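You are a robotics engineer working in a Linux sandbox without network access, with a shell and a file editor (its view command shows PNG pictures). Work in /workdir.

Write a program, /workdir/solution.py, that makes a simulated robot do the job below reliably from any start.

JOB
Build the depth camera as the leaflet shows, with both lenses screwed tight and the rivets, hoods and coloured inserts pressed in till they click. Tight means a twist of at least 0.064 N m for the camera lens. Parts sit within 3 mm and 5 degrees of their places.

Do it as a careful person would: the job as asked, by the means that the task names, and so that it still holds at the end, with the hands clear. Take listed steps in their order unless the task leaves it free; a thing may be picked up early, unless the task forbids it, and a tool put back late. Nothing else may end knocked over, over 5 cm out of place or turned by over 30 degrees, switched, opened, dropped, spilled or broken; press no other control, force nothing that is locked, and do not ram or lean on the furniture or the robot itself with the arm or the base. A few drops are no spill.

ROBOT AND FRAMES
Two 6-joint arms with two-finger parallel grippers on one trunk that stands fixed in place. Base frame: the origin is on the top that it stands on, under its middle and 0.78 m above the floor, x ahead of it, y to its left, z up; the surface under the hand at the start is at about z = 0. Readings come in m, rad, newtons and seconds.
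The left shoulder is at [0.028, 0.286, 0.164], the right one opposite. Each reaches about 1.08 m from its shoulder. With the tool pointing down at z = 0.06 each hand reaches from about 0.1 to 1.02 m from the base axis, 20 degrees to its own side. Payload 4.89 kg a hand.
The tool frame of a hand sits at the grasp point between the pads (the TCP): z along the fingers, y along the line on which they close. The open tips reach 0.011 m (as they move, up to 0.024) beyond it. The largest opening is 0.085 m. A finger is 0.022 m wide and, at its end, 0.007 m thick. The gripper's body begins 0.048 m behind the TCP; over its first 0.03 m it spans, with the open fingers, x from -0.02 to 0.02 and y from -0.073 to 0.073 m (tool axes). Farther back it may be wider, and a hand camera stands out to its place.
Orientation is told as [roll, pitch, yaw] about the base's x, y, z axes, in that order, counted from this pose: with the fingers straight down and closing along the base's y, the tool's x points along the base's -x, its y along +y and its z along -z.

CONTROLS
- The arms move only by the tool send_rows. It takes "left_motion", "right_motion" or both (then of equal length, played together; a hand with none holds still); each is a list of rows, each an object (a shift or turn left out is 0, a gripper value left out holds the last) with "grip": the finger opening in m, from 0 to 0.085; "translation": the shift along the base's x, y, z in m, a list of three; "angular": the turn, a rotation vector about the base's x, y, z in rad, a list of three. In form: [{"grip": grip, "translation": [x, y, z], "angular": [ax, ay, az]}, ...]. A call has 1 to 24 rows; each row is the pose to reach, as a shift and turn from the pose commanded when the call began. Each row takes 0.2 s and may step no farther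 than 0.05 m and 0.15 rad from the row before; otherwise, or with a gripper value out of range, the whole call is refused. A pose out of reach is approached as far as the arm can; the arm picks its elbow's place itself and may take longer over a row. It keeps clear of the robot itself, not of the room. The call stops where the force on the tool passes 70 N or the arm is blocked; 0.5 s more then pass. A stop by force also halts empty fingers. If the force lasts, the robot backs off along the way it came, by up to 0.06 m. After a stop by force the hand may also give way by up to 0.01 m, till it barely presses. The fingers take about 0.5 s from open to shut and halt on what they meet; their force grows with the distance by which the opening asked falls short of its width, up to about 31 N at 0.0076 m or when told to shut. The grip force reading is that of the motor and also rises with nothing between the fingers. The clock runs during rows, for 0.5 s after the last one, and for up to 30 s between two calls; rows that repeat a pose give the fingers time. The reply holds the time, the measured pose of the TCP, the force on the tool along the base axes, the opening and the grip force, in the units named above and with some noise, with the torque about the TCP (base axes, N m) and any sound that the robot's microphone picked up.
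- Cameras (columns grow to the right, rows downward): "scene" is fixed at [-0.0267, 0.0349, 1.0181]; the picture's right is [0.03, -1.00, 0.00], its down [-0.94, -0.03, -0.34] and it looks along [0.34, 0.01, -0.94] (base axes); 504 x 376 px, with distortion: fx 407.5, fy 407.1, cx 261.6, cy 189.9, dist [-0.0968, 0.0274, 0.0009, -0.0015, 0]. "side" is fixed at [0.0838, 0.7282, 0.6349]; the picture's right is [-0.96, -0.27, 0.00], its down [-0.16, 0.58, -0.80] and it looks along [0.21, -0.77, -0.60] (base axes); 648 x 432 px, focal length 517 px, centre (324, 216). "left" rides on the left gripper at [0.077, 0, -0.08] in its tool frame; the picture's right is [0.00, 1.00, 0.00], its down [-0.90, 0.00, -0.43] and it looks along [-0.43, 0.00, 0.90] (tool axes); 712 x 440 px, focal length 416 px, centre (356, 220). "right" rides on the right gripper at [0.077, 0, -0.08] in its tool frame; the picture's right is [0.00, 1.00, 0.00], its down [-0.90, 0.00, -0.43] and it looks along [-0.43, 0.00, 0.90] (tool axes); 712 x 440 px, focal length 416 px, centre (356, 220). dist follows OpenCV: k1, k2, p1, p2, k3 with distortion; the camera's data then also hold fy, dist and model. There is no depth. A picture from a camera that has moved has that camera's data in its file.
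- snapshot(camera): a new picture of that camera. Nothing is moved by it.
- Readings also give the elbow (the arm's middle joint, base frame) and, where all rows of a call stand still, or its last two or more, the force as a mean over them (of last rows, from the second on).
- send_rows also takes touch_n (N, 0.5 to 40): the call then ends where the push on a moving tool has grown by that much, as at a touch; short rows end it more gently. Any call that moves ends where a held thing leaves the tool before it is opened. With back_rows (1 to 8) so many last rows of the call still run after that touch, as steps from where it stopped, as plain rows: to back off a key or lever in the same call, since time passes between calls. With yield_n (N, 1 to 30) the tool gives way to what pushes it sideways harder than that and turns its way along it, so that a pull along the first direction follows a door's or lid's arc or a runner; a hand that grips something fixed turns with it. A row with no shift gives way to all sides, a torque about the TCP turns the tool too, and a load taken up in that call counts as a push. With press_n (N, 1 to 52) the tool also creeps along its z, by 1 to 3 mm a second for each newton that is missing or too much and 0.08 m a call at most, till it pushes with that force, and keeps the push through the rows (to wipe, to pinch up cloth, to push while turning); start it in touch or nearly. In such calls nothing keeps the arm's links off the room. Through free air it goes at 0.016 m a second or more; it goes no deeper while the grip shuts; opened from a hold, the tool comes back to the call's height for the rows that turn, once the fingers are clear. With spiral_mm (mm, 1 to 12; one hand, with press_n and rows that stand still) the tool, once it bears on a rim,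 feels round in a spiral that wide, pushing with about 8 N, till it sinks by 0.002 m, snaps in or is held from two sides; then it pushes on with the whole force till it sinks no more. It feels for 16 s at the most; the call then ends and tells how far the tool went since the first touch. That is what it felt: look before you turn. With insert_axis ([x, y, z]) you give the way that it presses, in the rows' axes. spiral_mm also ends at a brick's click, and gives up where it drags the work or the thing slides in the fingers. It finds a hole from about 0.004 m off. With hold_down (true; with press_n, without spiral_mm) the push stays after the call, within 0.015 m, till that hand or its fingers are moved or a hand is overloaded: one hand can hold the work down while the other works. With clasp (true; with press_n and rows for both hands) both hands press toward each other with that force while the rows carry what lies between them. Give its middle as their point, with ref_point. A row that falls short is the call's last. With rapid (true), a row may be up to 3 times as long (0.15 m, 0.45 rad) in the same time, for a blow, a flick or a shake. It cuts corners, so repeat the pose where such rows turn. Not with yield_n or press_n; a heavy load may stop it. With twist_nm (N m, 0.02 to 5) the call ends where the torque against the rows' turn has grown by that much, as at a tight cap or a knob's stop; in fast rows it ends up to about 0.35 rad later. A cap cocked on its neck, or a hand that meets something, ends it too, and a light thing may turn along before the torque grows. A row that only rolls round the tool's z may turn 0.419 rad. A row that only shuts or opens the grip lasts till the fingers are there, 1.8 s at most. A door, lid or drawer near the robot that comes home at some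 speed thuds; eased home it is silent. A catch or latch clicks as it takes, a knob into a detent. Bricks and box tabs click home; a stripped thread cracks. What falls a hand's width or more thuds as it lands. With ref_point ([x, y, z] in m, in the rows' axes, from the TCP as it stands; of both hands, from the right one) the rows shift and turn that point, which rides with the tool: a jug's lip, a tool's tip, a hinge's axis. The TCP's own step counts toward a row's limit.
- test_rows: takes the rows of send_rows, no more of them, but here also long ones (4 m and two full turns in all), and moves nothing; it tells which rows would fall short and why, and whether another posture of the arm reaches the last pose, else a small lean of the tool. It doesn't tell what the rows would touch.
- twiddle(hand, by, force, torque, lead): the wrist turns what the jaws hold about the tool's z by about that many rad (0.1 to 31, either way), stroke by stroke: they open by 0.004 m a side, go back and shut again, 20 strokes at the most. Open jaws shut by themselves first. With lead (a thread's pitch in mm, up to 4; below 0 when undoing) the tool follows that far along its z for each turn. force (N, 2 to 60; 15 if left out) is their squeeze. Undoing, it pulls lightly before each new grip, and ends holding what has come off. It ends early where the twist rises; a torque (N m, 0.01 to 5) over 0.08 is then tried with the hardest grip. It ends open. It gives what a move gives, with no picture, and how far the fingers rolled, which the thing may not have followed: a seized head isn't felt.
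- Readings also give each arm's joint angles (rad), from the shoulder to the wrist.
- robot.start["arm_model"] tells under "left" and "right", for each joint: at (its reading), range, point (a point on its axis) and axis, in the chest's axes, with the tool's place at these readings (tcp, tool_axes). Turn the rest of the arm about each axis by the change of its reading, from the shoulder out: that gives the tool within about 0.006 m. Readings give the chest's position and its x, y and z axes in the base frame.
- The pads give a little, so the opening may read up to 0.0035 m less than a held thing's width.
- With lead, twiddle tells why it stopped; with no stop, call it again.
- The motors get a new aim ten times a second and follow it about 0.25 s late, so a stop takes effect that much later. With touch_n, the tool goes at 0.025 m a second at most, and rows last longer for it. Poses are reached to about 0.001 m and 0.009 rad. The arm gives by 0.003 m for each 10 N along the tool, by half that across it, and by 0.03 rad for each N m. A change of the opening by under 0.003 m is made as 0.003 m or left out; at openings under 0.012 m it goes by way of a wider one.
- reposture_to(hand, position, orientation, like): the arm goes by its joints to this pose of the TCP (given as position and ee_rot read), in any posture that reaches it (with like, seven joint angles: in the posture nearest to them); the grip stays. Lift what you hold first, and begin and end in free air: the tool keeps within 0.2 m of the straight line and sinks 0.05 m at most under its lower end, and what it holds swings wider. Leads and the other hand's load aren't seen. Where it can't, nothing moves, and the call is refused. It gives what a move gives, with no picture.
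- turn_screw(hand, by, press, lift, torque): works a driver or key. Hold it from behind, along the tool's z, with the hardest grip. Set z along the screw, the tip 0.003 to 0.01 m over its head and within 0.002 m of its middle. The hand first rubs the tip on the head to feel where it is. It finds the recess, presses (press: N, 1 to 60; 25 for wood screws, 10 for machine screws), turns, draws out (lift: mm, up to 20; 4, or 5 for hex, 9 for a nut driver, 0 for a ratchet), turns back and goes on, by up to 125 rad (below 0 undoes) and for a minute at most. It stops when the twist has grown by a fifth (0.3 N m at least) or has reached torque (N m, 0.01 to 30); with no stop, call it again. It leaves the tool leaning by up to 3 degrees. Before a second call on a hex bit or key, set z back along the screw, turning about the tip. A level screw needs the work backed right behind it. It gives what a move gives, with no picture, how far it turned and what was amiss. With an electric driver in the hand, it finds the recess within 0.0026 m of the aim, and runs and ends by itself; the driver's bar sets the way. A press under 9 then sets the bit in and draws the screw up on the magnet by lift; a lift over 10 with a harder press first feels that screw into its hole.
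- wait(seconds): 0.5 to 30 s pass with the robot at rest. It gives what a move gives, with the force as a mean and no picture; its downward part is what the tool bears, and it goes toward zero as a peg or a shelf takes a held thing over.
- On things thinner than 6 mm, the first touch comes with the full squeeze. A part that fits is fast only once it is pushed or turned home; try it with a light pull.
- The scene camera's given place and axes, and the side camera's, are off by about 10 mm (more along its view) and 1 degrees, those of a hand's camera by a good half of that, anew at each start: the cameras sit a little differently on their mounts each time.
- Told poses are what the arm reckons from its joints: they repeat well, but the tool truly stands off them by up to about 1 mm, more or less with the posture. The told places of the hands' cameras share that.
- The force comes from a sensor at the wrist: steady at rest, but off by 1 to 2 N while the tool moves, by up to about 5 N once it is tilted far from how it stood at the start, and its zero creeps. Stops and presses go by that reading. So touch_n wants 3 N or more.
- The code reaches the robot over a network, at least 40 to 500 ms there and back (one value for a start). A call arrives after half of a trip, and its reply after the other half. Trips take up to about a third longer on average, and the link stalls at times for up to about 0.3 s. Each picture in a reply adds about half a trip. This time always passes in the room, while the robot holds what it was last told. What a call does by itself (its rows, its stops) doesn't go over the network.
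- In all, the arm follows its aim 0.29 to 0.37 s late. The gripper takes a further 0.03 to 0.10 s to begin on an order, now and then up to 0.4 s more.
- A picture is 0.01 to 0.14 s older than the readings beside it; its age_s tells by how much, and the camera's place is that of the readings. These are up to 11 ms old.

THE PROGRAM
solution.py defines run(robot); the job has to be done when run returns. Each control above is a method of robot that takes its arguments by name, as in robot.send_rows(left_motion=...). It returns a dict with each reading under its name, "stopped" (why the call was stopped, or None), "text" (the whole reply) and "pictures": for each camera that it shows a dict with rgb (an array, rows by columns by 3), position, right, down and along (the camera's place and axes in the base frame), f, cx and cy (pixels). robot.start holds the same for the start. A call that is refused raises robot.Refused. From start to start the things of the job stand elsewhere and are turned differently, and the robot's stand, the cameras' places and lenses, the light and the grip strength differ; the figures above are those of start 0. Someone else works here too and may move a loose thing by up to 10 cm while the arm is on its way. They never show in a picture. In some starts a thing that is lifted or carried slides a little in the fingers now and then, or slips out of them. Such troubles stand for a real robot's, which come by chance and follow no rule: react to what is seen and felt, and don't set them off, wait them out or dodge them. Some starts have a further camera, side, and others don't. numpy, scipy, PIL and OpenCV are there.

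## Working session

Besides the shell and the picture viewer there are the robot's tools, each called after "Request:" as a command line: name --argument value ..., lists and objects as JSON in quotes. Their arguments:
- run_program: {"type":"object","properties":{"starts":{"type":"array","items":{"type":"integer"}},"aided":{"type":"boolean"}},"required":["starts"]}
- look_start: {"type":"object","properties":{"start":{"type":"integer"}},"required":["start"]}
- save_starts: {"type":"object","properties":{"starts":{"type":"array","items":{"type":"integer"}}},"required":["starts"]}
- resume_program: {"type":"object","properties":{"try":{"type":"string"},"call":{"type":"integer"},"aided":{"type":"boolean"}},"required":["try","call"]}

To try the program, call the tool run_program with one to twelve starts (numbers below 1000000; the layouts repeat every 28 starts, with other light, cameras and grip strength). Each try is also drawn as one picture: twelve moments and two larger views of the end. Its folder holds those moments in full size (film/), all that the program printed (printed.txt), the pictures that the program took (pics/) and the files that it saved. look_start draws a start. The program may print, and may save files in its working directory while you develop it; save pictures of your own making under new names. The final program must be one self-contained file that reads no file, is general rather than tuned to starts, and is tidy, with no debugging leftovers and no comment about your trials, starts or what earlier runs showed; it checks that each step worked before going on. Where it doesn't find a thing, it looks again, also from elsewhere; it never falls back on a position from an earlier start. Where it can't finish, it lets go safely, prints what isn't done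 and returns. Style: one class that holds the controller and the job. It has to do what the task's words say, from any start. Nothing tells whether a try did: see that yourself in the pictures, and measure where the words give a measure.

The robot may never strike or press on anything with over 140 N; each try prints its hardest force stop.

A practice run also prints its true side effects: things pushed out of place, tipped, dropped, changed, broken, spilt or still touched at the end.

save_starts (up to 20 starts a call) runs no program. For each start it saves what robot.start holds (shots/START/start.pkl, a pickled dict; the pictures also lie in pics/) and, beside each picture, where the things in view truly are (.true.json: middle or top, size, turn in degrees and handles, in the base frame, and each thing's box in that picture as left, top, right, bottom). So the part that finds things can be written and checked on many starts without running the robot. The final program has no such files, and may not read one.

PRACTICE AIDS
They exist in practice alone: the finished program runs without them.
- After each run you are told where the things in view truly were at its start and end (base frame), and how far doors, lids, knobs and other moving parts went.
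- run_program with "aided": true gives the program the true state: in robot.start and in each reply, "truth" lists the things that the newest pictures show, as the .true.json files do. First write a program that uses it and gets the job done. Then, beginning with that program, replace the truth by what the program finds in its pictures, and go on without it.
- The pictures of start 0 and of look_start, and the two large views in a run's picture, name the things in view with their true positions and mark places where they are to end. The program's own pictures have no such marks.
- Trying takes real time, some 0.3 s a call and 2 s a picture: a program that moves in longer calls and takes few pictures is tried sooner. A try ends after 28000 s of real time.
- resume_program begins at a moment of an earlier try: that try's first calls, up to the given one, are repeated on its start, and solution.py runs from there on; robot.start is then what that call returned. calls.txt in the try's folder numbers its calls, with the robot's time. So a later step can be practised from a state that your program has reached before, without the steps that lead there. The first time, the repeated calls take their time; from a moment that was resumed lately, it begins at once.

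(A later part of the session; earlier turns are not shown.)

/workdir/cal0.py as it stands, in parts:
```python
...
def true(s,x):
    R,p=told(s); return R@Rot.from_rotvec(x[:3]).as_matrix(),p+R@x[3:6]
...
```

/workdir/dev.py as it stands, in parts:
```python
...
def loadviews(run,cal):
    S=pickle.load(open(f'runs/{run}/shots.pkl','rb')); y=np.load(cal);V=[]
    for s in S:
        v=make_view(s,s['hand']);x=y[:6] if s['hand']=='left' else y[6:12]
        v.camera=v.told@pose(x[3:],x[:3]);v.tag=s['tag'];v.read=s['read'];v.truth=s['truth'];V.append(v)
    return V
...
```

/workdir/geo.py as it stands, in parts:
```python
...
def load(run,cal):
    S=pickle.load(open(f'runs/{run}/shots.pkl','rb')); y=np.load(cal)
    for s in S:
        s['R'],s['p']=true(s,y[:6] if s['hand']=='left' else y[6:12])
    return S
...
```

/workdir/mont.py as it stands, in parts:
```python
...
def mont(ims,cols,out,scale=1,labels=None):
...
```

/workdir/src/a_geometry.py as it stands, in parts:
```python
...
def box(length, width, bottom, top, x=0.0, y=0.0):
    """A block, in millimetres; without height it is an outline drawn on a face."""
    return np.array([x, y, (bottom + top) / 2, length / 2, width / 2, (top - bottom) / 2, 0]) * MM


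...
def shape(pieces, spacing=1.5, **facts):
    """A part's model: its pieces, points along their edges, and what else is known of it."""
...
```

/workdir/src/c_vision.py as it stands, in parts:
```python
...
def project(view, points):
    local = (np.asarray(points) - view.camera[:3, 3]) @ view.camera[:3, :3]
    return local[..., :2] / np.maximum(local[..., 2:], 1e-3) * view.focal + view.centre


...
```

```bash
cd /workdir && cat src/b_arm.py && cat src/c_vision.py
```

```text
# ---------------------------------------------------------------- the arms

SHOULDER = np.array([0.06, -0.42, 0.164])       # of the right arm; the left one is its mirror image
UPPER_ARM, FOREARM, WRIST_SIDE, WRIST_OUT, WRIST_TO_TCP = 0.425, 0.392, 0.134, 0.1, 0.242
JOINT_LOW = np.array([-2.9, -1.6, 0.2, -1.05, 0.3, -2.98])
JOINT_HIGH = np.array([2.9, 1.9, 2.82, 4.65, 2.84, 2.98])
MIRROR = {"right": np.array([1.0, 1, 1]), "left": np.array([1.0, -1, 1])}
CAMERA_MOUNT = frame((0.077, 0, -0.08), np.array([0.0, 1, 0]), np.array([-0.43, 0, 0.9028]))
POINTING_DOWN = pose(turn=(0, np.pi, 0))
PAD_HALF_WIDTH = 0.011
TRUNK = joined([solids([disc(104, 0, 45), box(190, 64, 45, 118, -18)], pose()),
                solids([disc(44, 0, 900)], pose((0.022, 0, 0.1), (0, -0.2, 0)))])


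def tool_down(place, yaw=0.0, lean=0.0):
    """The tool at a place, pointing down; lean turns it about the line on which the fingers close."""
    return pose(place, yaw * UP) @ pose(turn=(0, lean, 0)) @ POINTING_DOWN


def tip_reach(opening):
    """How far the fingertips reach beyond the TCP."""
    return np.sqrt(0.0572 ** 2 - (opening / 2 - 0.0055) ** 2) - 0.0327


def joints_for(hand, tools):
    """Joint angles for tool poses, with the elbow up; NaN where there are none within the limits."""
    tools = np.reshape(tools, (-1, 4, 4))
    x, z, place = (tools[:, :3, k] * MIRROR[hand] for k in (0, 2, 3))
    wrist = place - WRIST_TO_TCP * z - SHOULDER
    with np.errstate(invalid="ignore"):
        swing = np.arctan2(wrist[:, 1], wrist[:, 0]) - np.arcsin(WRIST_SIDE / np.hypot(wrist[:, 0], wrist[:, 1]))
        ahead = np.column_stack([np.cos(swing), np.sin(swing), 0 * swing])
        side = np.cross(UP, ahead)
        out = unit(np.cross(z, side))
        wrist = wrist - WRIST_OUT * out
        far, high = (wrist * ahead).sum(1), wrist[:, 2]
        elbow = np.arccos((far ** 2 + high ** 2 - UPPER_ARM ** 2 - FOREARM ** 2) / (2 * UPPER_ARM * FOREARM))
        lift = np.arctan2(far, high) - np.arctan2(FOREARM * np.sin(elbow), UPPER_ARM + FOREARM * np.cos(elbow))
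        joints = np.column_stack([swing, lift, elbow, lift + elbow + np.arctan2(out[:, 2], (out * ahead).sum(1)),
                                  np.arccos((z * side).sum(1)),
                                  np.arctan2((x * np.cross(out, z)).sum(1), -(x * out).sum(1))])
        joints[~((joints > JOINT_LOW) & (joints < JOINT_HIGH)).all(1)] = np.nan
    return joints


def arm_links(hand, joints):
    """The tool poses at these joint angles, and the links as (start, end, radius, number of balls)."""
    swing, lift, elbow, nod, sway, roll = np.reshape(joints, (-1, 6)).T[..., None]
    ahead = np.hstack([np.cos(swing), np.sin(swing), 0 * swing])
    side = np.cross(UP, ahead)
    out = np.cos(lift + elbow - nod) * ahead - np.sin(lift + elbow - nod) * UP
    z = np.sin(sway) * np.cross(side, out) + np.cos(sway) * side
    x = np.sin(roll) * np.cross(out, z) - np.cos(roll) * out
    shoulder = SHOULDER + 0 * side
    bend = shoulder + UPPER_ARM * (np.sin(lift) * ahead + np.cos(lift) * UP)
    wrist = bend + FOREARM * (np.sin(lift + elbow) * ahead + np.cos(lift + elbow) * UP)
    palm = wrist + WRIST_SIDE * side + WRIST_OUT * out
    links = [(shoulder - 0.15 * UP, shoulder + 0.02 * UP, 0.066, 5),
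             (shoulder + 0.05 * side, shoulder + 0.158 * side, 0.06, 4),
             (shoulder + 0.138 * side, bend + 0.138 * side, 0.052, 12),
             (bend + 0.027 * side, bend + 0.147 * side, 0.056, 4),
             (bend + 0.007 * side, wrist + 0.007 * side, 0.04, 13),
             (wrist - 0.013 * side, wrist + 0.127 * side, 0.042, 5),
             (wrist + WRIST_SIDE * side, palm, 0.042, 4),
             (palm - 0.02 * z, palm + 0.11 * z, 0.042, 5)]
    flip = MIRROR[hand]
    tools = np.tile(np.eye(4), (len(z), 1, 1))
    tools[:, :3] = np.stack([x * flip, np.cross(z * flip, x * flip), z * flip, (palm + WRIST_TO_TCP * z) * flip], 2)
    return tools, [(start * flip, end * flip, radius, count) for start, end, radius, count in links]


def gripper_balls(opening):
    """Balls (x, y, z, radius) in the tool's axes that fill out the gripper and its camera."""
    tip, half = tip_reach(opening) / MM, opening / 2 / MM
    finger = [(x, half + y, tip, 0) for x in (-11, -4, 4, 11) for y in (0, 7)]
    finger += [(x, half + 6, tip - back, 6) for x in (-5.5, 5.5) for back in (9, 20, 32)]
    finger += [(0, half + 14, tip - 53, 17), (0, 49 + half / 4, -63, 18), (0, 45 + half / 4, -82, 18), (0, 22, -74, 27)]
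    body = [(0, 0, -112, 40), (80, 0, -98, 25), (52, 0, -116, 12), (-42, 0, -102, 27)]
    return np.array(finger + [(x, -y, z, r) for x, y, z, r in finger] + body) * MM


def gripper_solids(tool, opening):
    tip, half = tip_reach(opening) / MM, opening / 2 / MM
    pieces = [box(40, 84, -103, -48), disc(76, -260, -103), box(34, 36, -115, -82, 80), box(20, 40, -121, -83, -47)]
    for side in (-1, 1):
        pieces += [box(22, 7, tip - 38, tip, 0, side * (half + 3.5)), box(16, 6, tip - 40, tip - 6, 0, side * (half + 10)),
                   box(34, 30, -60, tip - 40, 0, side * (half + 17)), box(32, 36, -92, -40, 0, side * (49 + half / 4))]
    return solids(pieces, tool)


def arm_balls(hand, joints, opening):
    """Tool poses, and the centres, radii and link numbers of balls that fill out the arm."""
    tools, links = arm_links(hand, joints)
    gripper = gripper_balls(opening)
    centres = [start[:, None] + np.linspace(0, 1, count)[:, None] * (end - start)[:, None]
               for start, end, _, count in links]
    centres.append(gripper[:, :3] @ tools[:, :3, :3].transpose(0, 2, 1) + tools[:, None, :3, 3])
    counts = [link[3] for link in links]
    radii = np.concatenate([np.repeat([link[2] for link in links], counts), gripper[:, 3]])
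    return tools, np.concatenate(centres, 1), radii, np.repeat(np.arange(9), counts + [len(gripper)])


def ball_gaps(centres, radii, other_centres, other_radii):
    """The narrowest gap between two sets of balls, for each posture."""
    squares = ((centres ** 2).sum(-1)[..., None] + (other_centres ** 2).sum(-1)[..., None, :]
               - 2 * centres @ np.swapaxes(other_centres, -1, -2))
    return (np.sqrt(np.maximum(squares, 0)) - radii[:, None] - other_radii).min((-1, -2))


# ---------------------------------------------------------------- pictures

def make_view(picture, hand):
    """A picture prepared for edge search, with the camera pose that the robot tells."""
    rgb = picture["rgb"]
    told = frame(picture["position"], np.array(picture["right"]), np.array(picture["along"]))
    tone = cv2.GaussianBlur(np.log(rgb.astype(np.float32) + 25), (0, 0), 0.8)
    slope = np.linalg.norm(np.diff(tone[::4], axis=1), axis=2)
    return Record(hand=hand, rgb=rgb, tone=tone, told=told, camera=told, focal=picture["f"],
                  centre=np.array([picture["cx"], picture["cy"]]) - 0.5, blockers=joined([]),
                  grain=max(0.012, 2.5 * np.median(slope)), edge_maps={})


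def project(view, points):
    local = (np.asarray(points) - view.camera[:3, 3]) @ view.camera[:3, :3]
    return local[..., :2] / np.maximum(local[..., 2:], 1e-3) * view.focal + view.centre


def rays(view, pixels):
    flat = (np.asarray(pixels, float) - view.centre) / view.focal
    return np.concatenate([flat, np.ones_like(flat[..., :1])], -1) @ view.camera[:3, :3].T


def on_level(view, pixels, height):
    """Where the rays through these pixels meet a level plane."""
    ray, eye = rays(view, pixels), view.camera[:3, 3]
    return eye + ray * ((height - eye[2]) / np.minimum(ray[..., 2:], -1e-3))


def inside(view, pixels, border=3):
    rows, columns = view.rgb.shape[:2]
    return ((pixels >= border) & (pixels < [columns - border, rows - border])).all(-1)


def sample(image, pixels):
    """The image at a two-dimensional array of pixel positions."""
    return cv2.remap(image, pixels.astype(np.float32), None, cv2.INTER_LINEAR, borderMode=cv2.BORDER_REPLICATE)


def outline(model, at, view, others=None):
    """The model's edge points that a view shows (in the part's axes), their pixels and normals."""
    eye = view.camera[:3, 3]
    local_eye = apply(inverse(at), eye)
    points, tangents, owners = [model.points], [model.tangents], [model.owners]
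    for owner, piece in enumerate(model.pieces):
        toward = (local_eye - piece[:3]) * [1, 1, 0]
        far = np.linalg.norm(toward)
        if piece[6] and piece[5] > MM and far > 1.5 * piece[3]:
            count = max(2, int(2 * piece[5] / model.spacing))
            levels = ((np.arange(count) + 0.5) / count * 2 - 1)[:, None] * piece[5] * UP
            for side in (-1, 1):
                rim = heading(np.arctan2(toward[1], toward[0]) + side * np.arccos(piece[3] / far))
                points.append(piece[:3] + piece[3] * rim + levels)
                tangents.append(np.tile(UP, (count, 1)))
                owners.append(np.full(count, owner))
    points, tangents, owners = np.vstack(points), np.vstack(tangents), np.concatenate(owners)
    world = apply(at, points)
    pixels = project(view, world)
    along = project(view, world + tangents @ at[:3, :3].T * 1e-5) - pixels
    lengths = np.linalg.norm(along, axis=1) * 1e5 * np.linalg.norm(world - eye, axis=1) / view.focal
    bodies = joined([view.blockers] + ([] if others is None else [others]))
    if len(bodies):
        line = apply(at, model.middle) + np.linspace(0, 1, 25)[:, None] * (eye - apply(at, model.middle))
        bodies = bodies[distances(bodies, line).min(0) < model.radius + 0.012]
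    keep = np.flatnonzero(inside(view, pixels) & (lengths > 0.25))
    keep = keep[~hidden(joined([solids(model.pieces, at), bodies]), world[keep], eye)]
    return Record(points=points[keep], pixels=pixels[keep], normals=unit(along[keep])[:, ::-1] * [1, -1],
                  lengths=np.minimum(lengths[keep], 1), owners=owners[keep])


def edge_peaks(view, pixels, normals, reach):
    """Along each normal: where the picture has edges that run the right way, and how clear they are."""
    steps = np.arange(-reach - 2, reach + 3.0)
    line = pixels[:, None] + steps[:, None] * normals[:, None]
    side = (normals[:, ::-1] * [1, -1])[:, None]
    a, b, c = (sample(view.tone, line + k * side) for k in (-1.2, 0, 1.2))
    mean = (a + b + c) / 3
    across = np.linalg.norm(mean[:, 2:] - mean[:, :-2], axis=2) / 2
    lengthwise = np.linalg.norm(c - a, axis=2)[:, 2:-2] / 2.4
    before, here, after = across[:, :-2], across[:, 1:-1], across[:, 2:]
    offsets = steps[2:-2] + np.clip((after - before) / (2 * (2 * here - before - after) + 1e-9), -0.5, 0.5)
    strength = np.maximum(here - 1.2 * lengthwise, 0)
    clear = strength ** 2 / (strength ** 2 + view.grain ** 2) * ((here > before) & (here >= after))
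    return offsets, clear * np.minimum(1, 0.25 + 2.5 * here / (here.max(1, keepdims=True) + 1e-9))


def edge_slopes(view, world, normals, pivot):
    """How far edge points move along their normals as they shift, and turn about a pivot."""
    axes = view.camera[:3, :3]
    local = (world - view.camera[:3, 3]) @ axes
    depth = local[:, 2:]
    shift = np.hstack([normals, -(normals * local[:, :2]).sum(1, keepdims=True) / depth]) * view.focal / depth @ axes.T
    return np.hstack([shift, np.cross(world - pivot, shift)])


def match_edges(offsets, clear, moved, blur):
    """The likely distance from each model point to its edge, and the trust in it."""
    gaps = offsets - moved[:, None]
    weights = clear * np.exp(-0.5 * (gaps / blur) ** 2)
    total = weights.sum(1)
    return (weights * gaps).sum(1) / (total + 1e-9), total / (total + 0.15)


def fit(model, at, views, blurs=(4, 2, 1), others=None, slack=(0.02,) * 3 + (0.3,) * 3, expected=None, slack_axes=None):
    """Moves a model till its edges lie on those of the views.

    slack is how far the part may be shifted and turned from the expected pose, along slack_axes.
    The result tells the pose, the share of its edges that were found, and their surplus in mm.
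    """
    expected = at if expected is None else expected
    axes = np.kron(np.eye(2), np.eye(3) if slack_axes is None else slack_axes[:3, :3])
    stiffness = axes @ np.diag(1 / np.square(slack)) @ axes.T
    found = Record(at=at, share=0.0, surplus=0.0, seen=0.0, doubt=np.inf)
    for blur in blurs:
        pivot = apply(at, model.middle)
        reach = int(2.5 * max(blurs[-1], blur) + 1)
        slopes, peaks, lengths = [], [], []
        for view in views:
            edge = outline(model, at, view, others)
            if len(edge.points):
                slopes.append(edge_slopes(view, apply(at, edge.points), edge.normals, pivot))
                peaks.append(edge_peaks(view, edge.pixels, edge.normals, reach))
                lengths.append(edge.lengths)
        if not slopes:
            return found
        slopes, lengths = np.vstack(slopes), np.concatenate(lengths)
        offsets, clear = (np.vstack(column) for column in zip(*peaks))
        off = np.concatenate([pivot - apply(expected, model.middle), turn_between(expected, at)])
        step = np.zeros(6)
        for width in blur * np.array([1, 1, 0.85, 0.85, 0.7, 0.7]):
            gaps, trust = match_edges(offsets, clear, slopes @ step, width)
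            weighted = slopes.T * trust * lengths / (4 * width ** 2)
            normal = weighted @ slopes + stiffness
            step += np.linalg.solve(normal, weighted @ gaps - stiffness @ (off + step))
        at = pose(pivot + step[:3], step[3:]) @ shifted(at, -pivot)
    hits = (clear * np.exp(-0.5 * (offsets - (slopes @ step)[:, None]) ** 2)).max(1)
    return Record(at=at, share=np.average(hits, weights=lengths), seen=lengths.sum() * model.spacing / MM,
                  surplus=lengths @ (hits - 0.4) * model.spacing / MM,
                  doubt=np.sqrt(np.linalg.eigvalsh(np.linalg.inv(normal)[:3, :3])[-1]))
```

```bash
cd /workdir && cat dev.py xlib.py truthtab.py mont.py && cat solution.py | tail -80
```

```text
import sys,pickle,time,glob
for f in sorted(glob.glob('/workdir/src/[a-c]_*.py')): exec(compile(open(f).read(),f,'exec'))
from mont import mont
np.set_printoptions(precision=3,suppress=True,linewidth=200)
def loadviews(run,cal):
    S=pickle.load(open(f'runs/{run}/shots.pkl','rb')); y=np.load(cal);V=[]
    for s in S:
        v=make_view(s,s['hand']);x=y[:6] if s['hand']=='left' else y[6:12]
        v.camera=v.told@pose(x[3:],x[:3]);v.tag=s['tag'];v.read=s['read'];v.truth=s['truth'];V.append(v)
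    return V
def overlay(v,model,at,n=400,half=None,others=None,more=()):
    e=outline(model,at,v,others);c=project(v,apply(at,model.middle))
    half=half or model.radius*1.15*416/np.linalg.norm(apply(at,model.middle)-v.camera[:3,3])
    k=n/(2*half);u,w=np.meshgrid(np.arange(n),np.arange(n))
    im=cv2.remap(np.ascontiguousarray(v.rgb[...,::-1]),((u-n/2)/k+c[0]).astype('f4'),((w-n/2)/k+c[1]).astype('f4'),cv2.INTER_CUBIC)
    im=((im/255.)**0.65*255).astype('u1')
    for ee in [e]+[outline(m,a,v,others) for m,a in more]:
      for p in ee.pixels: cv2.circle(im,tuple((((p-c)*k+n/2)*8).astype(int)),8,(255,0,255),-1,cv2.LINE_AA,3)
    return im
def dims(make,x,at,views,slack=(0.02,)*3+(0.3,)*3,its=6):
    x=np.array(x,float);x0=x.copy();e0=at
    for it in range(its):
        m=make(*x);r=fit(m,at,views,(3,1.5,1) if it==0 else (1.5,1),slack=slack,expected=e0);at=r.at
        J=[];G=[];W=[];blur=1.8 if it<2 else 0.9
        for v in views:
            e=outline(m,at,v)
            if not len(e.points): continue
            o,c=edge_peaks(v,e.pixels,e.normals,5);g,t=match_edges(o,c,np.zeros(len(o)),blur)
            S=edge_slopes(v,apply(at,e.points),e.normals,apply(at,m.middle));cols=[]
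            P=np.array(m.pieces)[e.owners]
            for k in range(len(x)):
                y=x.copy();y[k]+=0.01;Q=np.array(make(*y).pieces)[e.owners]
                d=(Q[:,:3]+(e.points-P[:,:3])/(P[:,3:6]+1e-12)*Q[:,3:6]-e.points)/0.01
                cols.append((S[:,:3]*(d@at[:3,:3].T)).sum(1))
            J.append(np.c_[S,np.array(cols).T]);G.append(g);W.append(t*e.lengths)
        J=np.vstack(J);G=np.concatenate(G);W=np.concatenate(W)
        A=(J.T*W)@J+np.diag(np.r_[1/np.square(slack),np.ones(len(x))*0.5]);s=np.linalg.solve(A,(J.T*W)@G)
        x+=s[6:];pv=apply(at,m.middle);at=pose(pv+s[:3],s[3:6])@shifted(at,-pv)
    print(dict(zip(make.__code__.co_varnames,[float(a) for a in x.round(2)])),'share %.2f'%r.share,'at',at[:3,3]*1e3,'z',at[:3,2])
    return make(*x),at
import numpy as np, pickle, os, time
from scipy.spatial.transform import Rotation as Rot
np.set_printoptions(precision=4,suppress=True,linewidth=200)
R0=np.diag([-1.,1,-1])
def ori(r=0,p=0,y=0): return Rot.from_euler('xyz',[r,p,y]).as_matrix()@R0
class C:
    def __init__(s,robot):
        s.r=robot; s.last=robot.start; s.shots=[]
        s.cmd={h:(np.array(s.last[h+'_position']),ori(*s.last[h+'_ee_rot'])) for h in('left','right')}
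    def move(s,h,p,R=None,grip=None,hold=1,step=0.045,**kw):
        p0,Ra=s.cmd[h]
        if R is None: R=Ra
        d=np.array(p)-p0; w=Rot.from_matrix(R@Ra.T).as_rotvec()
        n=int(max(1,np.ceil(np.linalg.norm(d)/step),np.ceil(np.linalg.norm(w)/0.14)))
        if n+hold>24:
            s.move(h,p0+d/2,Rot.from_rotvec(w/2).as_matrix()@Ra,grip,0,step,**kw)
            return s.move(h,p,R,grip,hold,step,**kw)
        rows=[{'translation':list(d*k/n),'angular':list(w*k/n)} for k in range(1,n+1)]
        rows+=[rows[-1]]*hold
        if grip is not None: rows=[dict(r,grip=grip) for r in rows]
        s.last=o=s.r.send_rows(**{h+'_motion':rows},**kw); s.cmd[h]=(np.array(p),R)
        if o['stopped']:
            print('STOP',h,o['stopped']); s.cmd[h]=(np.array(o[h+'_position']),ori(*o[h+'_ee_rot']))
        elif np.linalg.norm(np.array(o[h+'_position'])-p)>0.003: print('SHORT',h,p,o['text'])
        return s.last
    def grip(s,h,g):
        s.last=s.r.send_rows(**{h+'_motion':[{'grip':g}]}); return s.last
    def snap(s,h,tag=''):
        o=s.r.snapshot(camera=h); p=o['pictures'][h]
        s.shots.append(dict(p,hand=h,tag=tag,read={k:v for k,v in s.last.items() if k not in('pictures','text','truth')},truth=o.get('truth')))
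        return o
    def look(s,h,target,dist,r=0,p=0,y=0,tag=''):
        R=ori(r,p,y); cam=np.array(target)-dist*(R@np.array([-.43,0,.903]))
        o=s.move(h,cam-R@np.array([.077,0,-.08]),R,hold=2)
        return s.snap(h,tag)
    def save(s): pickle.dump(s.shots,open('shots.pkl','wb'))
import json,glob,pickle,numpy as np
def things(s):
    out=[]
    for f in sorted(glob.glob(f'shots/{s}/pics/*.true.json')):
        for t in json.load(open(f))['things']:
            if not any(o['name']==t['name'] and o['centre']==t['centre'] for o in out): out.append(t)
    return out
if __name__=='__main__':
    import collections
    D=collections.defaultdict(list)
    for s in range(28):
        T=things(s)
        b=[t for t in T if t['name']=='circuit board']
        for t in T: D[t['name']].append((s,t))
    for n,l in D.items():
        print(n,l[0][1]['size'],len(l))
        print('   ',' '.join(f"{s}:({t['centre'][0]*1000:.0f},{t['centre'][1]*1000:.0f},{t['centre'][2]*1000:.0f})y{t['yaw']:.0f}t{t['tilt']}" for s,t in l))
import sys,cv2,numpy as np
def mont(ims,cols,out,scale=1,labels=None):
    ims=[cv2.resize(i,None,fx=scale,fy=scale,interpolation=cv2.INTER_CUBIC if scale>1 else cv2.INTER_AREA) if scale!=1 else i.copy() for i in ims]
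    h=max(i.shape[0] for i in ims);w=max(i.shape[1] for i in ims)
    rows=(len(ims)+cols-1)//cols
    M=np.zeros((rows*h,cols*w,3),np.uint8)
    for k,i in enumerate(ims):
        if labels: cv2.putText(i,str(labels[k]),(4,14),0,0.5,(0,255,255),1)
        M[k//cols*h:k//cols*h+i.shape[0],k%cols*w:k%cols*w+i.shape[1]]=i
    cv2.imwrite(out,M)
             (bend + 0.007 * side, wrist + 0.007 * side, 0.04, 13),
             (wrist - 0.013 * side, wrist + 0.127 * side, 0.042, 5),
             (wrist + WRIST_SIDE * side, palm, 0.042, 4),
             (palm - 0.02 * z, palm + 0.11 * z, 0.042, 5)]
    flip = MIRROR[hand]
    tools = np.tile(np.eye(4), (len(z), 1, 1))
    tools[:, :3] = np.stack([x * flip, np.cross(z * flip, x * flip), z * flip, (palm + WRIST_TO_TCP * z) * flip], 2)
    return tools, [(start * flip, end * flip, radius, count) for start, end, radius, count in links]


def gripper_balls(opening):
    """Balls (x, y, z, radius) in the tool's axes that fill out the gripper and its camera."""
    tip, half = tip_reach(opening) / MM, opening / 2 / MM
    finger = [(x, half + y, tip, 0) for x in (-11, -4, 4, 11) for y in (0, 7)]
    finger += [(x, half + 6, tip - back, 6) for x in (-5.5, 5.5) for back in (9, 20, 32)]
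    finger += [(0, half + 14, tip - 53, 17), (0, 49 + half / 4, -63, 18), (0, 45 + half / 4, -82, 18), (0, 22, -74, 27)]
    body = [(0, 0, -112, 40), (80, 0, -98, 25), (52, 0, -116, 12), (-42, 0, -102, 27)]
    return np.array(finger + [(x, -y, z, r) for x, y, z, r in finger] + body) * MM


def gripper_solids(tool, opening):
    tip, half = tip_reach(opening) / MM, opening / 2 / MM
    pieces = [box(40, 84, -103, -48), disc(76, -260, -103), box(34, 36, -115, -82, 80), box(20, 40, -121, -83, -47)]
    for side in (-1, 1):
        pieces += [box(22, 7, tip - 38, tip, 0, side * (half + 3.5)), box(16, 6, tip - 40, tip - 6, 0, side * (half + 10)),
                   box(34, 30, -60, tip - 40, 0, side * (half + 17)), box(32, 36, -92, -40, 0, side * (49 + half / 4))]
    return solids(pieces, tool)


def arm_balls(hand, joints, opening):
    """Tool poses, and the centres, radii and link numbers of balls that fill out the arm."""
    tools, links = arm_links(hand, joints)
    gripper = gripper_balls(opening)
    centres = [start[:, None] + np.linspace(0, 1, count)[:, None] * (end - start)[:, None]
               for start, end, _, count in links]
    centres.append(gripper[:, :3] @ tools[:, :3, :3].transpose(0, 2, 1) + tools[:, None, :3, 3])
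    counts = [link[3] for link in links]
    radii = np.concatenate([np.repeat([link[2] for link in links], counts), gripper[:, 3]])
    return tools, np.concatenate(centres, 1), radii, np.repeat(np.arange(9), counts + [len(gripper)])


def ball_gaps(centres, radii, other_centres, other_radii):
    """The narrowest gap between two sets of balls, for each posture."""
    squares = ((centres ** 2).sum(-1)[..., None] + (other_centres ** 2).sum(-1)[..., None, :]
               - 2 * centres @ np.swapaxes(other_centres, -1, -2))
    return (np.sqrt(np.maximum(squares, 0)) - radii[:, None] - other_radii).min((-1, -2))

import pickle,time
def gaps(h,q,qo):
    o='left' if h=='right' else 'right'
    T,c,r,l=arm_balls(h,q,0.085);_,co,ro,lo=arm_balls(o,qo,0.085)
    own=ball_gaps(c[:,l>=6],r[l>=6],c[:,l<=2],r[l<=2])
    fore=ball_gaps(c[:,l>=8],r[l>=8],c[:,l==4],r[l==4])
    oth=ball_gaps(c,r,co[0],ro)
    tr=(distances(TRUNK,c.reshape(-1,3)).min(1).reshape(len(c),-1)-r).min(1)
    return np.c_[own,fore,oth,tr]
def run(robot):
    rng=np.random.default_rng(0);S=robot.start
    cur={h:tool_down(S[h+'_position']) for h in HANDS}
    q0={h:joints_for(h,cur[h])[0] for h in HANDS};out=[];t0=time.time()
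    while len(out)<700 and time.time()-t0<400:
        h=HANDS[rng.integers(2)];o='left' if h=='right' else 'right';sg=1 if h=='left' else -1
        mode=rng.integers(3)
        p=[[rng.uniform(0.1,0.3),sg*rng.uniform(0.15,0.45),rng.uniform(0.02,0.2)],[rng.uniform(0.03,0.2),rng.uniform(-0.15,0.15),rng.uniform(0.02,0.3)],[rng.uniform(0.1,0.3),-sg*rng.uniform(0.1,0.45),rng.uniform(0.02,0.2)]][mode]
        B=pose(p,rng.normal(size=3)*[0.4,0.4,0]*rng.integers(2))@tool_down([0,0,0],rng.uniform(-3.1,3.1))
        A=shifted(B,[0.12,-sg*0.03*(mode==0)+sg*0.1*(mode==2),0.03])
        qa=joints_for(h,A)[0]
        if np.isnan(qa).any(): continue
        Q=q0[h]+np.linspace(0,1,7)[1:,None]*(qa-q0[h]);P=list(arm_links(h,Q)[0])
        if gaps(h,q0[h]+np.linspace(0,1,30)[1:,None]*(qa-q0[h]),q0[o]).min()<0.04: continue
        P+=[blend(A,B,k/18) for k in range(1,19)]
        Q=joints_for(h,np.array(P));n=np.argmax(np.r_[np.isnan(Q).any(1),True])
        if n<10 or np.abs(np.diff(Q[5:n],axis=0)).max()>1: continue
        G=gaps(h,Q[:n],q0[o])
        if G.min()>0.02: continue
        rows=[{'translation':list(a[:3,3]-cur[h][:3,3]),'angular':list(turn_between(cur[h],a))} for a in P[:n]]
        try: txt=robot.test_rows(**{h+'_motion':rows})['text']
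        except robot.Refused as e: txt='refused '+str(e)
        out.append((h,mode,Q[:n],q0[o],G,txt))
    pickle.dump(out,open('probe.pkl','wb'));print(len(out))
```

```bash
cd /workdir && cat > an_probe.py <<'E'
import pickle,re,numpy as np,collections
np.set_printoptions(precision=1,suppress=True,linewidth=200)
P=pickle.load(open('runs/006_start0/probe.pkl','rb'))
cnt=collections.Counter()
ok=[];bad=collections.defaultdict(list)
for h,mode,Q,qo,G,txt in P:
    m=re.search(r'\(row (\d+): ([^;]*)',txt)
    if not m:
        cnt[txt[:50]]+=1; ok.append(G.min(0)); continue
    k=int(m.group(1))-1; why=m.group(2)[:60]; cnt[why]+=1
    bad[why].append((G[k],G[k-1] if k else G[k],k,mode,Q[k],h))
    if k>0: ok.append(G[:k].min(0))
print(cnt)
ok=np.array(ok)*1e3
print('passing min gaps percentiles');print(np.percentile(ok,[0,1,5,20],axis=0))
for w,l in bad.items():
    g=np.array([a[0] for a in l])*1e3
    print(w,len(l))
    for c in range(4):
        s=g[g.argmin(1)==c][:,c]
        if len(s): print('  col',c,len(s),np.percentile(s,[0,10,50,80,90,97,100]))
    for a in sorted(l,key=lambda a:-a[0].min())[:8]: print('    ',a[0]*1e3,a[1]*1e3,a[2:4],np.round(a[4],2).tolist(),a[5])
E
python an_probe.py
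```

```text
Counter({"the arm would meet the robot's body": 272, 'every row is in reach': 244, 'the arm would meet the other arm': 115, 'joint 6 at its end (1 is at the shoulder)': 69})
passing min gaps percentiles
[[  1.5  34.8 -14.2 -38.2]
 [ 10.4  49.5  -1.9 -34.1]
 [ 15.8  68.7   6.2 -23.6]
 [ 26.6 100.5  27.5  -1.5]]
the arm would meet the other arm 115
  col 2 115 [-16.3  -6.8   9.9  17.1  20.   24.3  97.2]
     [278.  122.   97.2 131.8] [292.5 125.  113.5 166.3] (5, np.int64(1)) [1.05, 0.37, 1.27, 0.85, 1.61, -2.49] left
     [298.  127.4  33.6  98.3] [298.  127.4  38.2 104. ] (9, np.int64(1)) [1.2, 0.17, 1.62, 1.79, 1.57, 1.31] left
     [293.4 156.9  30.7 137.5] [292.8 157.2  37.6 140.6] (16, np.int64(2)) [1.04, 0.42, 1.73, 2.51, 1.13, 2.53] left
     [298.  119.5  24.6 129.8] [298.  119.3  33.1 133. ] (15, np.int64(2)) [1.16, 0.43, 1.52, 1.95, 1.57, 2.6] left
     [298.  108.6  23.8 119.6] [298.  108.1  32.2 123.1] (22, np.int64(2)) [1.2, 0.47, 1.46, 1.92, 1.57, -0.44] right
     [298.  117.5  22.8  91.3] [298.  117.4  30.6  94.9] (14, np.int64(2)) [1.17, 0.57, 1.27, 1.84, 1.57, 2.37] left
     [296.2 127.6  22.8  78.3] [295.7 128.1  28.4  82.1] (14, np.int64(2)) [1.16, 0.63, 1.67, 2.74, 1.47, 2.5] left
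     [294.2 114.7  22.  101.6] [293.4 114.8  30.  103.9] (10, np.int64(2)) [1.21, 0.36, 1.72, 2.19, 1.73, 0.5] left
the arm would meet the robot's body 272
  col 0 218 [-5.3  6.8 15.8 22.3 25.4 35.9 47.7]
  col 3 54 [-44.8 -39.4 -22.6   1.3  17.2  27.7  39.1]
     [ 47.7  50.4 413.2 179.3] [112.4  62.6 411.9 178. ] (5, np.int64(0)) [0.25, -1.0, 2.78, 2.33, 2.35, 1.11] right
     [ 47.  141.2 411.3 171.5] [ 50.9 140.3 410.1 172.3] (12, np.int64(0)) [-0.26, -0.83, 2.78, 2.49, 1.2, -0.64] left
     [ 43.7 156.5 379.  174.6] [ 52.  156.3 373.2 174.6] (18, np.int64(0)) [-0.02, -0.8, 2.77, 2.16, 1.17, 0.46] right
     [ 42.8 122.5 217.4  46.5] [111.2 124.9 214.  101.2] (5, np.int64(1)) [0.84, 0.05, 2.79, 3.41, 1.52, 2.09] left
     [ 42.   71.9 404.6 174.8] [ 49.   71.4 404.4 174.7] (11, np.int64(0)) [-0.06, -1.08, 2.77, 2.04, 2.03, 2.48] left
     [ 44.3 129.  252.4  39.1] [ 45.8 130.  255.   39.9] (15, np.int64(1)) [0.91, -0.11, 2.78, 3.21, 1.55, 1.09] right
     [ 37.2 117.3 371.1 102.4] [ 46.5 117.3 378.4 108.8] (15, np.int64(0)) [-0.45, -0.76, 2.78, 2.02, 1.57, 2.14] right
     [ 35.9 131.4 367.3  90.8] [ 46.6 129.9 377.7  97.2] (16, np.int64(0)) [-0.51, -0.88, 2.78, 2.05, 1.36, -1.39] left
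joint 6 at its end (1 is at the shoulder) 69
  col 1 19 [ 67.4  83.9 119.8 127.4 127.4 127.4 127.4]
  col 2 20 [ 41.4  54.7  81.6 101.3 106.6 120.2 120.5]
  col 3 30 [ 40.4  48.8  89.1 111.5 114.3 119.9 124.8]
     [187.3 127.4 264.7 136. ] [218.5 127.4 312.1 199.6] (5, np.int64(1)) [0.7, -0.18, 2.34, 2.16, 1.57, -2.77] left
     [250.1 127.4 232.4 142.4] [263.6 127.4 266.5 187.6] (5, np.int64(1)) [0.87, -0.3, 2.07, 1.77, 1.57, -2.65] left
     [272.  127.4 198.1 154.5] [280.3 127.4 246.5 218. ] (4, np.int64(1)) [0.9, -0.13, 1.94, 1.81, 1.57, -2.32] left
     [289.8 127.4 134.3 151. ] [291.4 127.4  69.6 168.3] (5, np.int64(2)) [1.03, 0.37, 1.78, 2.14, 1.57, -2.46] right
     [276.5 127.4 241.9 170.8] [283.4 127.4 278.9 211. ] (4, np.int64(1)) [0.82, -0.29, 1.91, 1.61, 1.57, -2.39] left
     [289.3 127.4 176.6 175.9] [292.  127.4 165.1 188.2] (4, np.int64(2)) [0.87, 0.28, 1.78, 2.06, 1.57, -2.39] left
     [256.5 127.4 209.6 133.8] [267.8 127.4 249.4 193.7] (5, np.int64(1)) [0.9, -0.2, 2.04, 1.83, 1.57, -2.36] left
     [284.  127.4 200.9 208.5] [288.4 127.4 197.1 208.1] (4, np.int64(2)) [0.8, 0.13, 1.84, 1.97, 1.57, -2.42] left
```

View /workdir/start0/pics/000_scene.png

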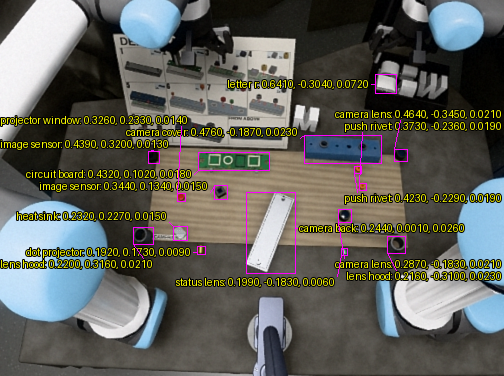

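View /workdir/start0/pics/000_side.png

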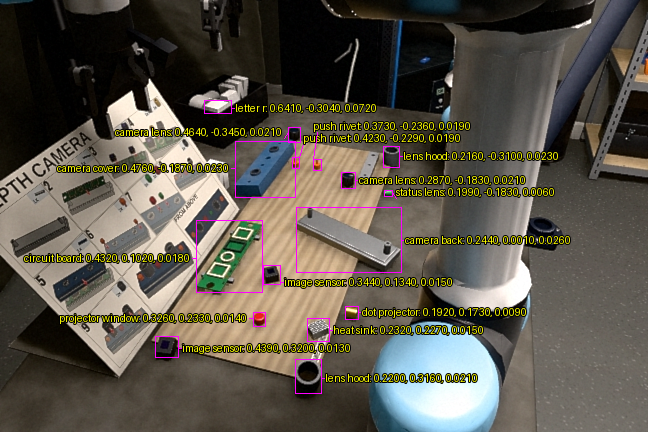

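```bash
cd /workdir && cat > t.py <<'E'
import pickle,re,numpy as np
np.set_printoptions(precision=2,suppress=True,linewidth=200)
S=pickle.load(open('shots/0/start.pkl','rb'))
for h in ('left','right'):
    m=S['arm_model'][h]
    print(h,[ (j['at'],j['range']) for j in m['joints']] if 'joints' in m else m)
P=pickle.load(open('runs/006_start0/probe.pkl','rb'))
n=0
for h,mode,Q,qo,G,txt in P:
    m=re.search(r'\(row (\d+): ([^;]*)',txt)
    if m and 'joint 6' in m.group(2):
        k=int(m.group(1))-1;n+=1
        if n<14:print(h,k,Q[k-1],Q[k],txt[-110:])
for hh in('left','right'):
    r=np.concatenate([Q[:,5] for h,mode,Q,qo,G,txt in P if h==hh and 'every' in txt]);print(hh,r.min(),r.max())
E
python t.py
```

```text
left {'at': [0.23562, 0.07383, 0.0, 1.61007, 1.68477, 1.57062, 0.23544], 'range': [[-2.96706, 2.96706], [-1.65806, 1.95477], [0.0, 0.0], [0.03491, 2.86234], [-1.15192, 4.76475], [-2.96706, 2.96706], [-3.05433, 3.05433]], 'point': [[0.06, 0.42, 0.0], [0.0278, 0.2858, 0.0], [0.0278, 0.2858, 0.0], [0.0888, 0.4059, 0.4239], [0.4676, 0.3149, 0.3797], [0.4379, 0.1914, 0.3797], [0.5352, 0.1681, 0.2798]], 'axis': [[0.0, 0.0, -1.0], [0.2335, 0.9724, 0.0], [0.0, 0.0, 0.0], [0.2335, 0.9724, 0.0], [-0.2335, -0.9724, 0.0], [0.9724, -0.2335, 0.0009], [-0.0008, 0.0004, 1.0]], 'slides': [False, False, False, False, False, False, False], 'tcp': [0.5353, 0.168, 0.1377], 'tool_axes': [[-1.0, 0.0002, -0.0008], [0.0002, 1.0, -0.0004], [0.0008, -0.0004, -1.0]]}
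right {'at': [0.0356, 0.1021, 0.0, 1.65405, 1.75615, 1.57097, 0.03578], 'range': [[-2.96706, 2.96706], [-1.65806, 1.95477], [0.0, 0.0], [0.03491, 2.86234], [-1.15192, 4.76475], [-2.96706, 2.96706], [-3.05433, 3.05433]], 'point': [[0.06, -0.42, 0.0], [0.0551, -0.2821, 0.0], [0.0551, -0.2821, 0.0], [0.103, -0.4115, 0.4228], [0.4881, -0.3977, 0.3506], [0.4835, -0.2708, 0.3506], [0.5835, -0.2673, 0.2506]], 'axis': [[0.0, 0.0, 1.0], [-0.0357, 0.9994, 0.0], [0.0, 0.0, 0.0], [-0.0357, 0.9994, 0.0], [0.0357, -0.9994, 0.0], [-0.9994, -0.0357, 0.0], [0.0, -0.0002, -1.0]], 'slides': [False, False, False, False, False, False, False], 'tcp': [0.5835, -0.2673, 0.1086], 'tool_axes': [[-1.0, 0.0002, 0.0], [0.0002, 1.0, -0.0002], [0.0, -0.0002, -1.0]]}
left 4 [ 0.77  0.49  1.38  1.87  1.57 -1.87] [ 0.9   0.59  1.33  1.92  1.57 -2.4 ] reaches the last pose from here; it does with the tool turned by [-0.349, 0.384, 0.0] rad about the base axes)
right 5 [ 0.77  0.08  2.14  2.68  1.8  -2.26] [ 0.92  0.08  2.23  2.86  1.85 -2.72]  end (1 is at the shoulder); short by 0.006 m and 0.454 rad; another posture of the arm reaches the last pose)
right 5 [ 0.98  0.18  1.7   1.89  1.57 -2.08] [ 1.16  0.2   1.71  1.91  1.57 -2.5 ] e reaches the last pose from here; it does with the tool turned by [0.227, 0.14, 0.0] rad about the base axes)
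left 5 [ 0.94  0.54  1.36  1.9   1.57 -1.89] [ 1.08  0.63  1.31  1.94  1.57 -2.32] reaches the last pose from here; it does with the tool turned by [-0.262, 0.454, 0.0] rad about the base axes)
left 4 [ 0.81 -0.09  1.95  2.16  1.84 -1.81] [ 0.95 -0.12  2.03  2.27  1.9  -2.33] s end (1 is at the shoulder); short by 0.01 m and 0.785 rad; another posture of the arm reaches the last pose)
right 5 [ 0.75  0.16  2.06  2.22  1.57 -2.06] [ 0.89  0.17  2.14  2.32  1.57 -2.48]  end (1 is at the shoulder); short by 0.011 m and 0.733 rad; another posture of the arm reaches the last pose)
left 5 [ 0.93  0.43  1.39  1.75  1.48 -2.19] [ 1.06  0.5   1.35  1.76  1.46 -2.68] s end (1 is at the shoulder); short by 0.01 m and 0.541 rad; no clear posture reaches the last pose from here)
left 5 [ 0.62 -0.14  2.22  2.08  1.57 -2.27] [ 0.7  -0.18  2.34  2.16  1.57 -2.77]  end (1 is at the shoulder); short by 0.005 m and 0.436 rad; another posture of the arm reaches the last pose)
right 4 [ 0.7   0.21  2.03  2.43  1.65 -1.91] [ 0.87  0.24  2.13  2.6   1.67 -2.4 ] reaches the last pose from here; it does with the tool turned by [0.175, 0.175, 0.07] rad about the base axes)
left 5 [ 1.05  0.3   1.92  2.68  1.83 -2.08] [ 1.21  0.35  1.99  2.88  1.88 -2.54]  end (1 is at the shoulder); short by 0.012 m and 0.611 rad; no clear posture reaches the last pose from here)
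right 4 [ 0.78  0.32  1.71  2.09  1.67 -1.89] [ 0.96  0.38  1.73  2.18  1.7  -2.37]  end (1 is at the shoulder); short by 0.017 m and 0.803 rad; no clear posture reaches the last pose from here)
right 5 [ 0.74  0.1   2.12  2.22  1.57 -2.  ] [ 0.88  0.1   2.21  2.31  1.57 -2.4 ]  end (1 is at the shoulder); short by 0.013 m and 0.785 rad; another posture of the arm reaches the last pose)
right 5 [-0.41 -0.5   2.44  2.08  0.98  2.38] [-0.5  -0.62  2.6   2.14  0.86  2.85] ches the last pose from here; it does with the tool turned by [-0.471, 0.122, -0.175] rad about the base axes)
left -2.952747031330027 2.977872151993728
right -2.1567036472277143 2.9765698004598
```

```bash
cd /workdir && ls -la view | head -50; cat m1.py; python -c "
import json;d=json.load(open('shots/0/pics/000_scene.true.json'));print(d.keys());print(d['things'][:3]);print([t['name'] for t in d['things']])"; ls runs/004_start0 runs/003_start0/pics | head -40
```

```text
total 17124
drwxr-xr-x 2 agent agent    4096 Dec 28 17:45 .
drwxr-xr-x 8 agent agent    4096 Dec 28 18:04 ..
-rw-r--r-- 1 agent agent 1330458 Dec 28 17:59 a.png
-rw-r--r-- 1 agent agent 2717776 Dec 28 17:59 b.png
-rw-r--r-- 1 agent agent 2429033 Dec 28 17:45 c.png
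-rw-r--r-- 1 agent agent 3690060 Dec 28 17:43 scenes0.png
-rw-r--r-- 1 agent agent 3702712 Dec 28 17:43 scenes1.png
-rw-r--r-- 1 agent agent 3647416 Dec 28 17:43 scenes2.png
from dev import *
V=loadviews('004_start0','cal_004b.npy');ims=[]
def show(m,at,vs,n=320):
    for v in vs: ims.append(overlay(v,m,at,n))
def at_(c,yaw,h,tilt=0): return pose(c,(0,0,np.radians(yaw)))@pose(turn=(np.radians(tilt),0,0))@pose((0,0,-h/2*MM))
flat=(0.02,)*3+(0.002,0.002,0.3)
m,at=dims(lambda t,h,xs,xp,xh,si,so,ri,ro,d1,d2:shape([box(188,44,0,t),box(so,so,t,h,-xs),box(so,so,t,h,xs),box(si,si,h,h,-xs),box(si,si,h,h,xs),disc(ro,t,h,-xp),disc(ri,h,h,-xp),box(so-4,so+4,t,h,xp),box(si-4,si+4,h,h,xp),disc(d1,t,t,-xh),disc(d2,t,t,xh)]),[2.4,7.5,52,16,86,24.8,30.8,18.8,24.8,15,12],at_([0.432,0.102,0.018],-90,8),V[14:18])
ims.append(overlay(V[15],m,at,960)[320:640])
m,at=dims(lambda h,h2,lx,ly,top,xp,d1,d2,di,ix,iy:shape([box(200,56,0,h),box(lx,ly,h,h2),box(ix,iy,h2,h2),disc(d1,h2,top,-xp),disc(d2,h2,top,xp),disc(di,top,top,-xp),disc(di,top,top,xp)]),[14,17,193,49,43,86,13.5,10,6,190,46],at_([0.244,0.001,0.026],-20,43),V[18:23])
ims.append(overlay(V[19],m,at,960)[320:640])
m,at=dims(lambda h,top,xs,xp,xh,ro,ri,d1,d2,d3:shape([box(200,56,0,h),disc(ro,h,top,-xs),disc(ro,h,top,xs),disc(ri,top,top,-xs),disc(ri,top,top,xs),disc(d1,h,h,-xp),disc(d2,h,h,xp),disc(d3,h,h,-xh),disc(d3,h,h,xh)]),[30,34,52,16,86,25,17,12,8,6.4],pose([0.476,-0.187,0.023],(0,0,np.radians(88)))@pose(turn=(np.radians(11),0,0))@pose((0,0,-0.017)),V[46:50])
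ims.append(overlay(V[47],m,at,960)[320:640])
m,at=dims(lambda l,w,h,x1,x2,x3,d1,d2:shape([box(l,w,0,h),disc(d1,h,h,x1),disc(d1,h,h,x2),disc(d2,h,h,x3)]),[120,24,14,-45,0,45,6.4,8.4],at_([0.252,-0.263,0.013],-90,14),V[53:62],flat)
ims.append(overlay(V[59],m,at,960)[320:640])
mont(ims,2,'view/a.png');ims=[]
m,at=dims(lambda w,z0,h,i:shape([box(w,w,z0,h),box(i,i,h,h)]),[24,1,18,12],at_([0.344,0.134,0.015],-56,18),V[23:26],flat);show(m,at,V[23:26])
m,at=dims(lambda d,z0,h,d2:shape([disc(d,z0,h-1),disc(d2,h-1,h)]),[18,4,16,16],at_([0.326,0.233,0.014],0,16),V[26:29],flat);show(m,at,V[26:29])
m,at=dims(lambda a,b,h:shape([box(a,b,0,h)]),[20,28,17],at_([0.232,0.227,0.015],136,17),V[29:32],flat);show(m,at,V[29:32])
m,at=dims(lambda d,z0,h,i,d0:shape([disc(d0,0,z0),disc(d,z0,h),disc(i,h,h)]),[18,1.5,18,8,15],pose([0.192,0.173,0.009],(0,np.pi/2,0))@pose((0,0,-.009)),V[32:35]);show(m,at,V[32:35])
m,at=dims(lambda d,h,i:shape([disc(d,0,h),disc(i,h,h),disc(i,0,0)]),[36,34,29],pose([0.22,0.316,0.021],(-0.25,0,0))@pose((0,0,-.017)),V[35:38]);show(m,at,V[35:38])
m,at=dims(lambda d,z0,h,s:shape([disc(s,0,z0),disc(d,z0,h)]),[16,13,25,5.6],at_([0.373,-0.236,0.019],0,25,180),V[50:53],flat);show(m,at,V[50:53])
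m,at=dims(lambda d,z0,h,i:shape([disc(16,0,z0),disc(d,z0,h),disc(i,h,h)]),[28,8,30,21],at_([0.287,-0.183,0.021],0,30),V[53:56],flat);show(m,at,V[53:56])
m,at=dims(lambda d,z0,h,s:shape([disc(s,0,z0),disc(d,z0,h)]),[13,4,16,7.6],frame([0.199,-0.183,0.006],UP,-heading(0.3))@pose((0,0,-.008)),V[56:59]);show(m,at,V[56:59])
mont(ims,6,'view/b.png')
dict_keys(['time_s', 'things'])
[{'name': 'camera back', 'centre': [0.244, 0.001, 0.026], 'size': [0.2, 0.056, 0.043], 'yaw': -20.0, 'tilt': 1, 'foot_top_z': [0.003, 0.049], 'box': [246, 192, 295, 273]}, {'name': 'circuit board', 'centre': [0.432, 0.102, 0.018], 'size': [0.188, 0.044, 0.008], 'yaw': -90.0, 'tilt': 0, 'foot_top_z': [0.014, 0.022], 'box': [198, 152, 269, 170]}, {'name': 'image sensor', 'centre': [0.439, 0.32, 0.013], 'size': [0.024, 0.024, 0.018], 'yaw': 7.0, 'tilt': 24, 'foot_top_z': [-0.001, 0.026], 'box': [148, 151, 159, 163]}]
['camera back', 'circuit board', 'image sensor', 'image sensor', 'dot projector', 'heat sink', 'camera cover', 'push rivet', 'camera lens', 'lens hood', 'push rivet', 'camera lens', 'lens hood', 'projector window', 'status lens', 'letter r']
runs/003_start0/pics:
000_left.json
000_left.png
000_right.json
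000_right.png
000_scene.json
000_scene.png
000_side.json
000_side.png
003_left.json
003_left.png
006_left.json
006_left.png
008_left.json
008_left.png
010_left.json
010_left.png
013_left.json
013_left.png
016_left.json
016_left.png
019_left.json
019_left.png
021_left.json
021_left.png
023_left.json
023_left.png
026_left.json
026_left.png
031_right.json
031_right.png
033_right.json
033_right.png
035_right.json
035_right.png
038_right.json
038_right.png

runs/004_start0:
calls.txt
```

```bash
cd /workdir && cat > t.py <<'E'
from dev import *
V=loadviews('004_start0','cal_004b.npy')
ims=[]
m=shape([box(200,56,0,14)])
for k in (18,19,20,21):
    v=V[k];c=project(v,[0.244,0.001,0.02]).astype(int)
    ims.append(cv2.cvtColor(v.rgb,cv2.COLOR_RGB2BGR))
mont(ims,2,'view/a.png')
import glob
fs=sorted(glob.glob('runs/003_start0/pics/*left.png'))
mont([cv2.imread(f) for f in fs[:6]],3,'view/b.png',0.6,[f[-12:] for f in fs])
E
python t.py
```

```text
(no output)
```

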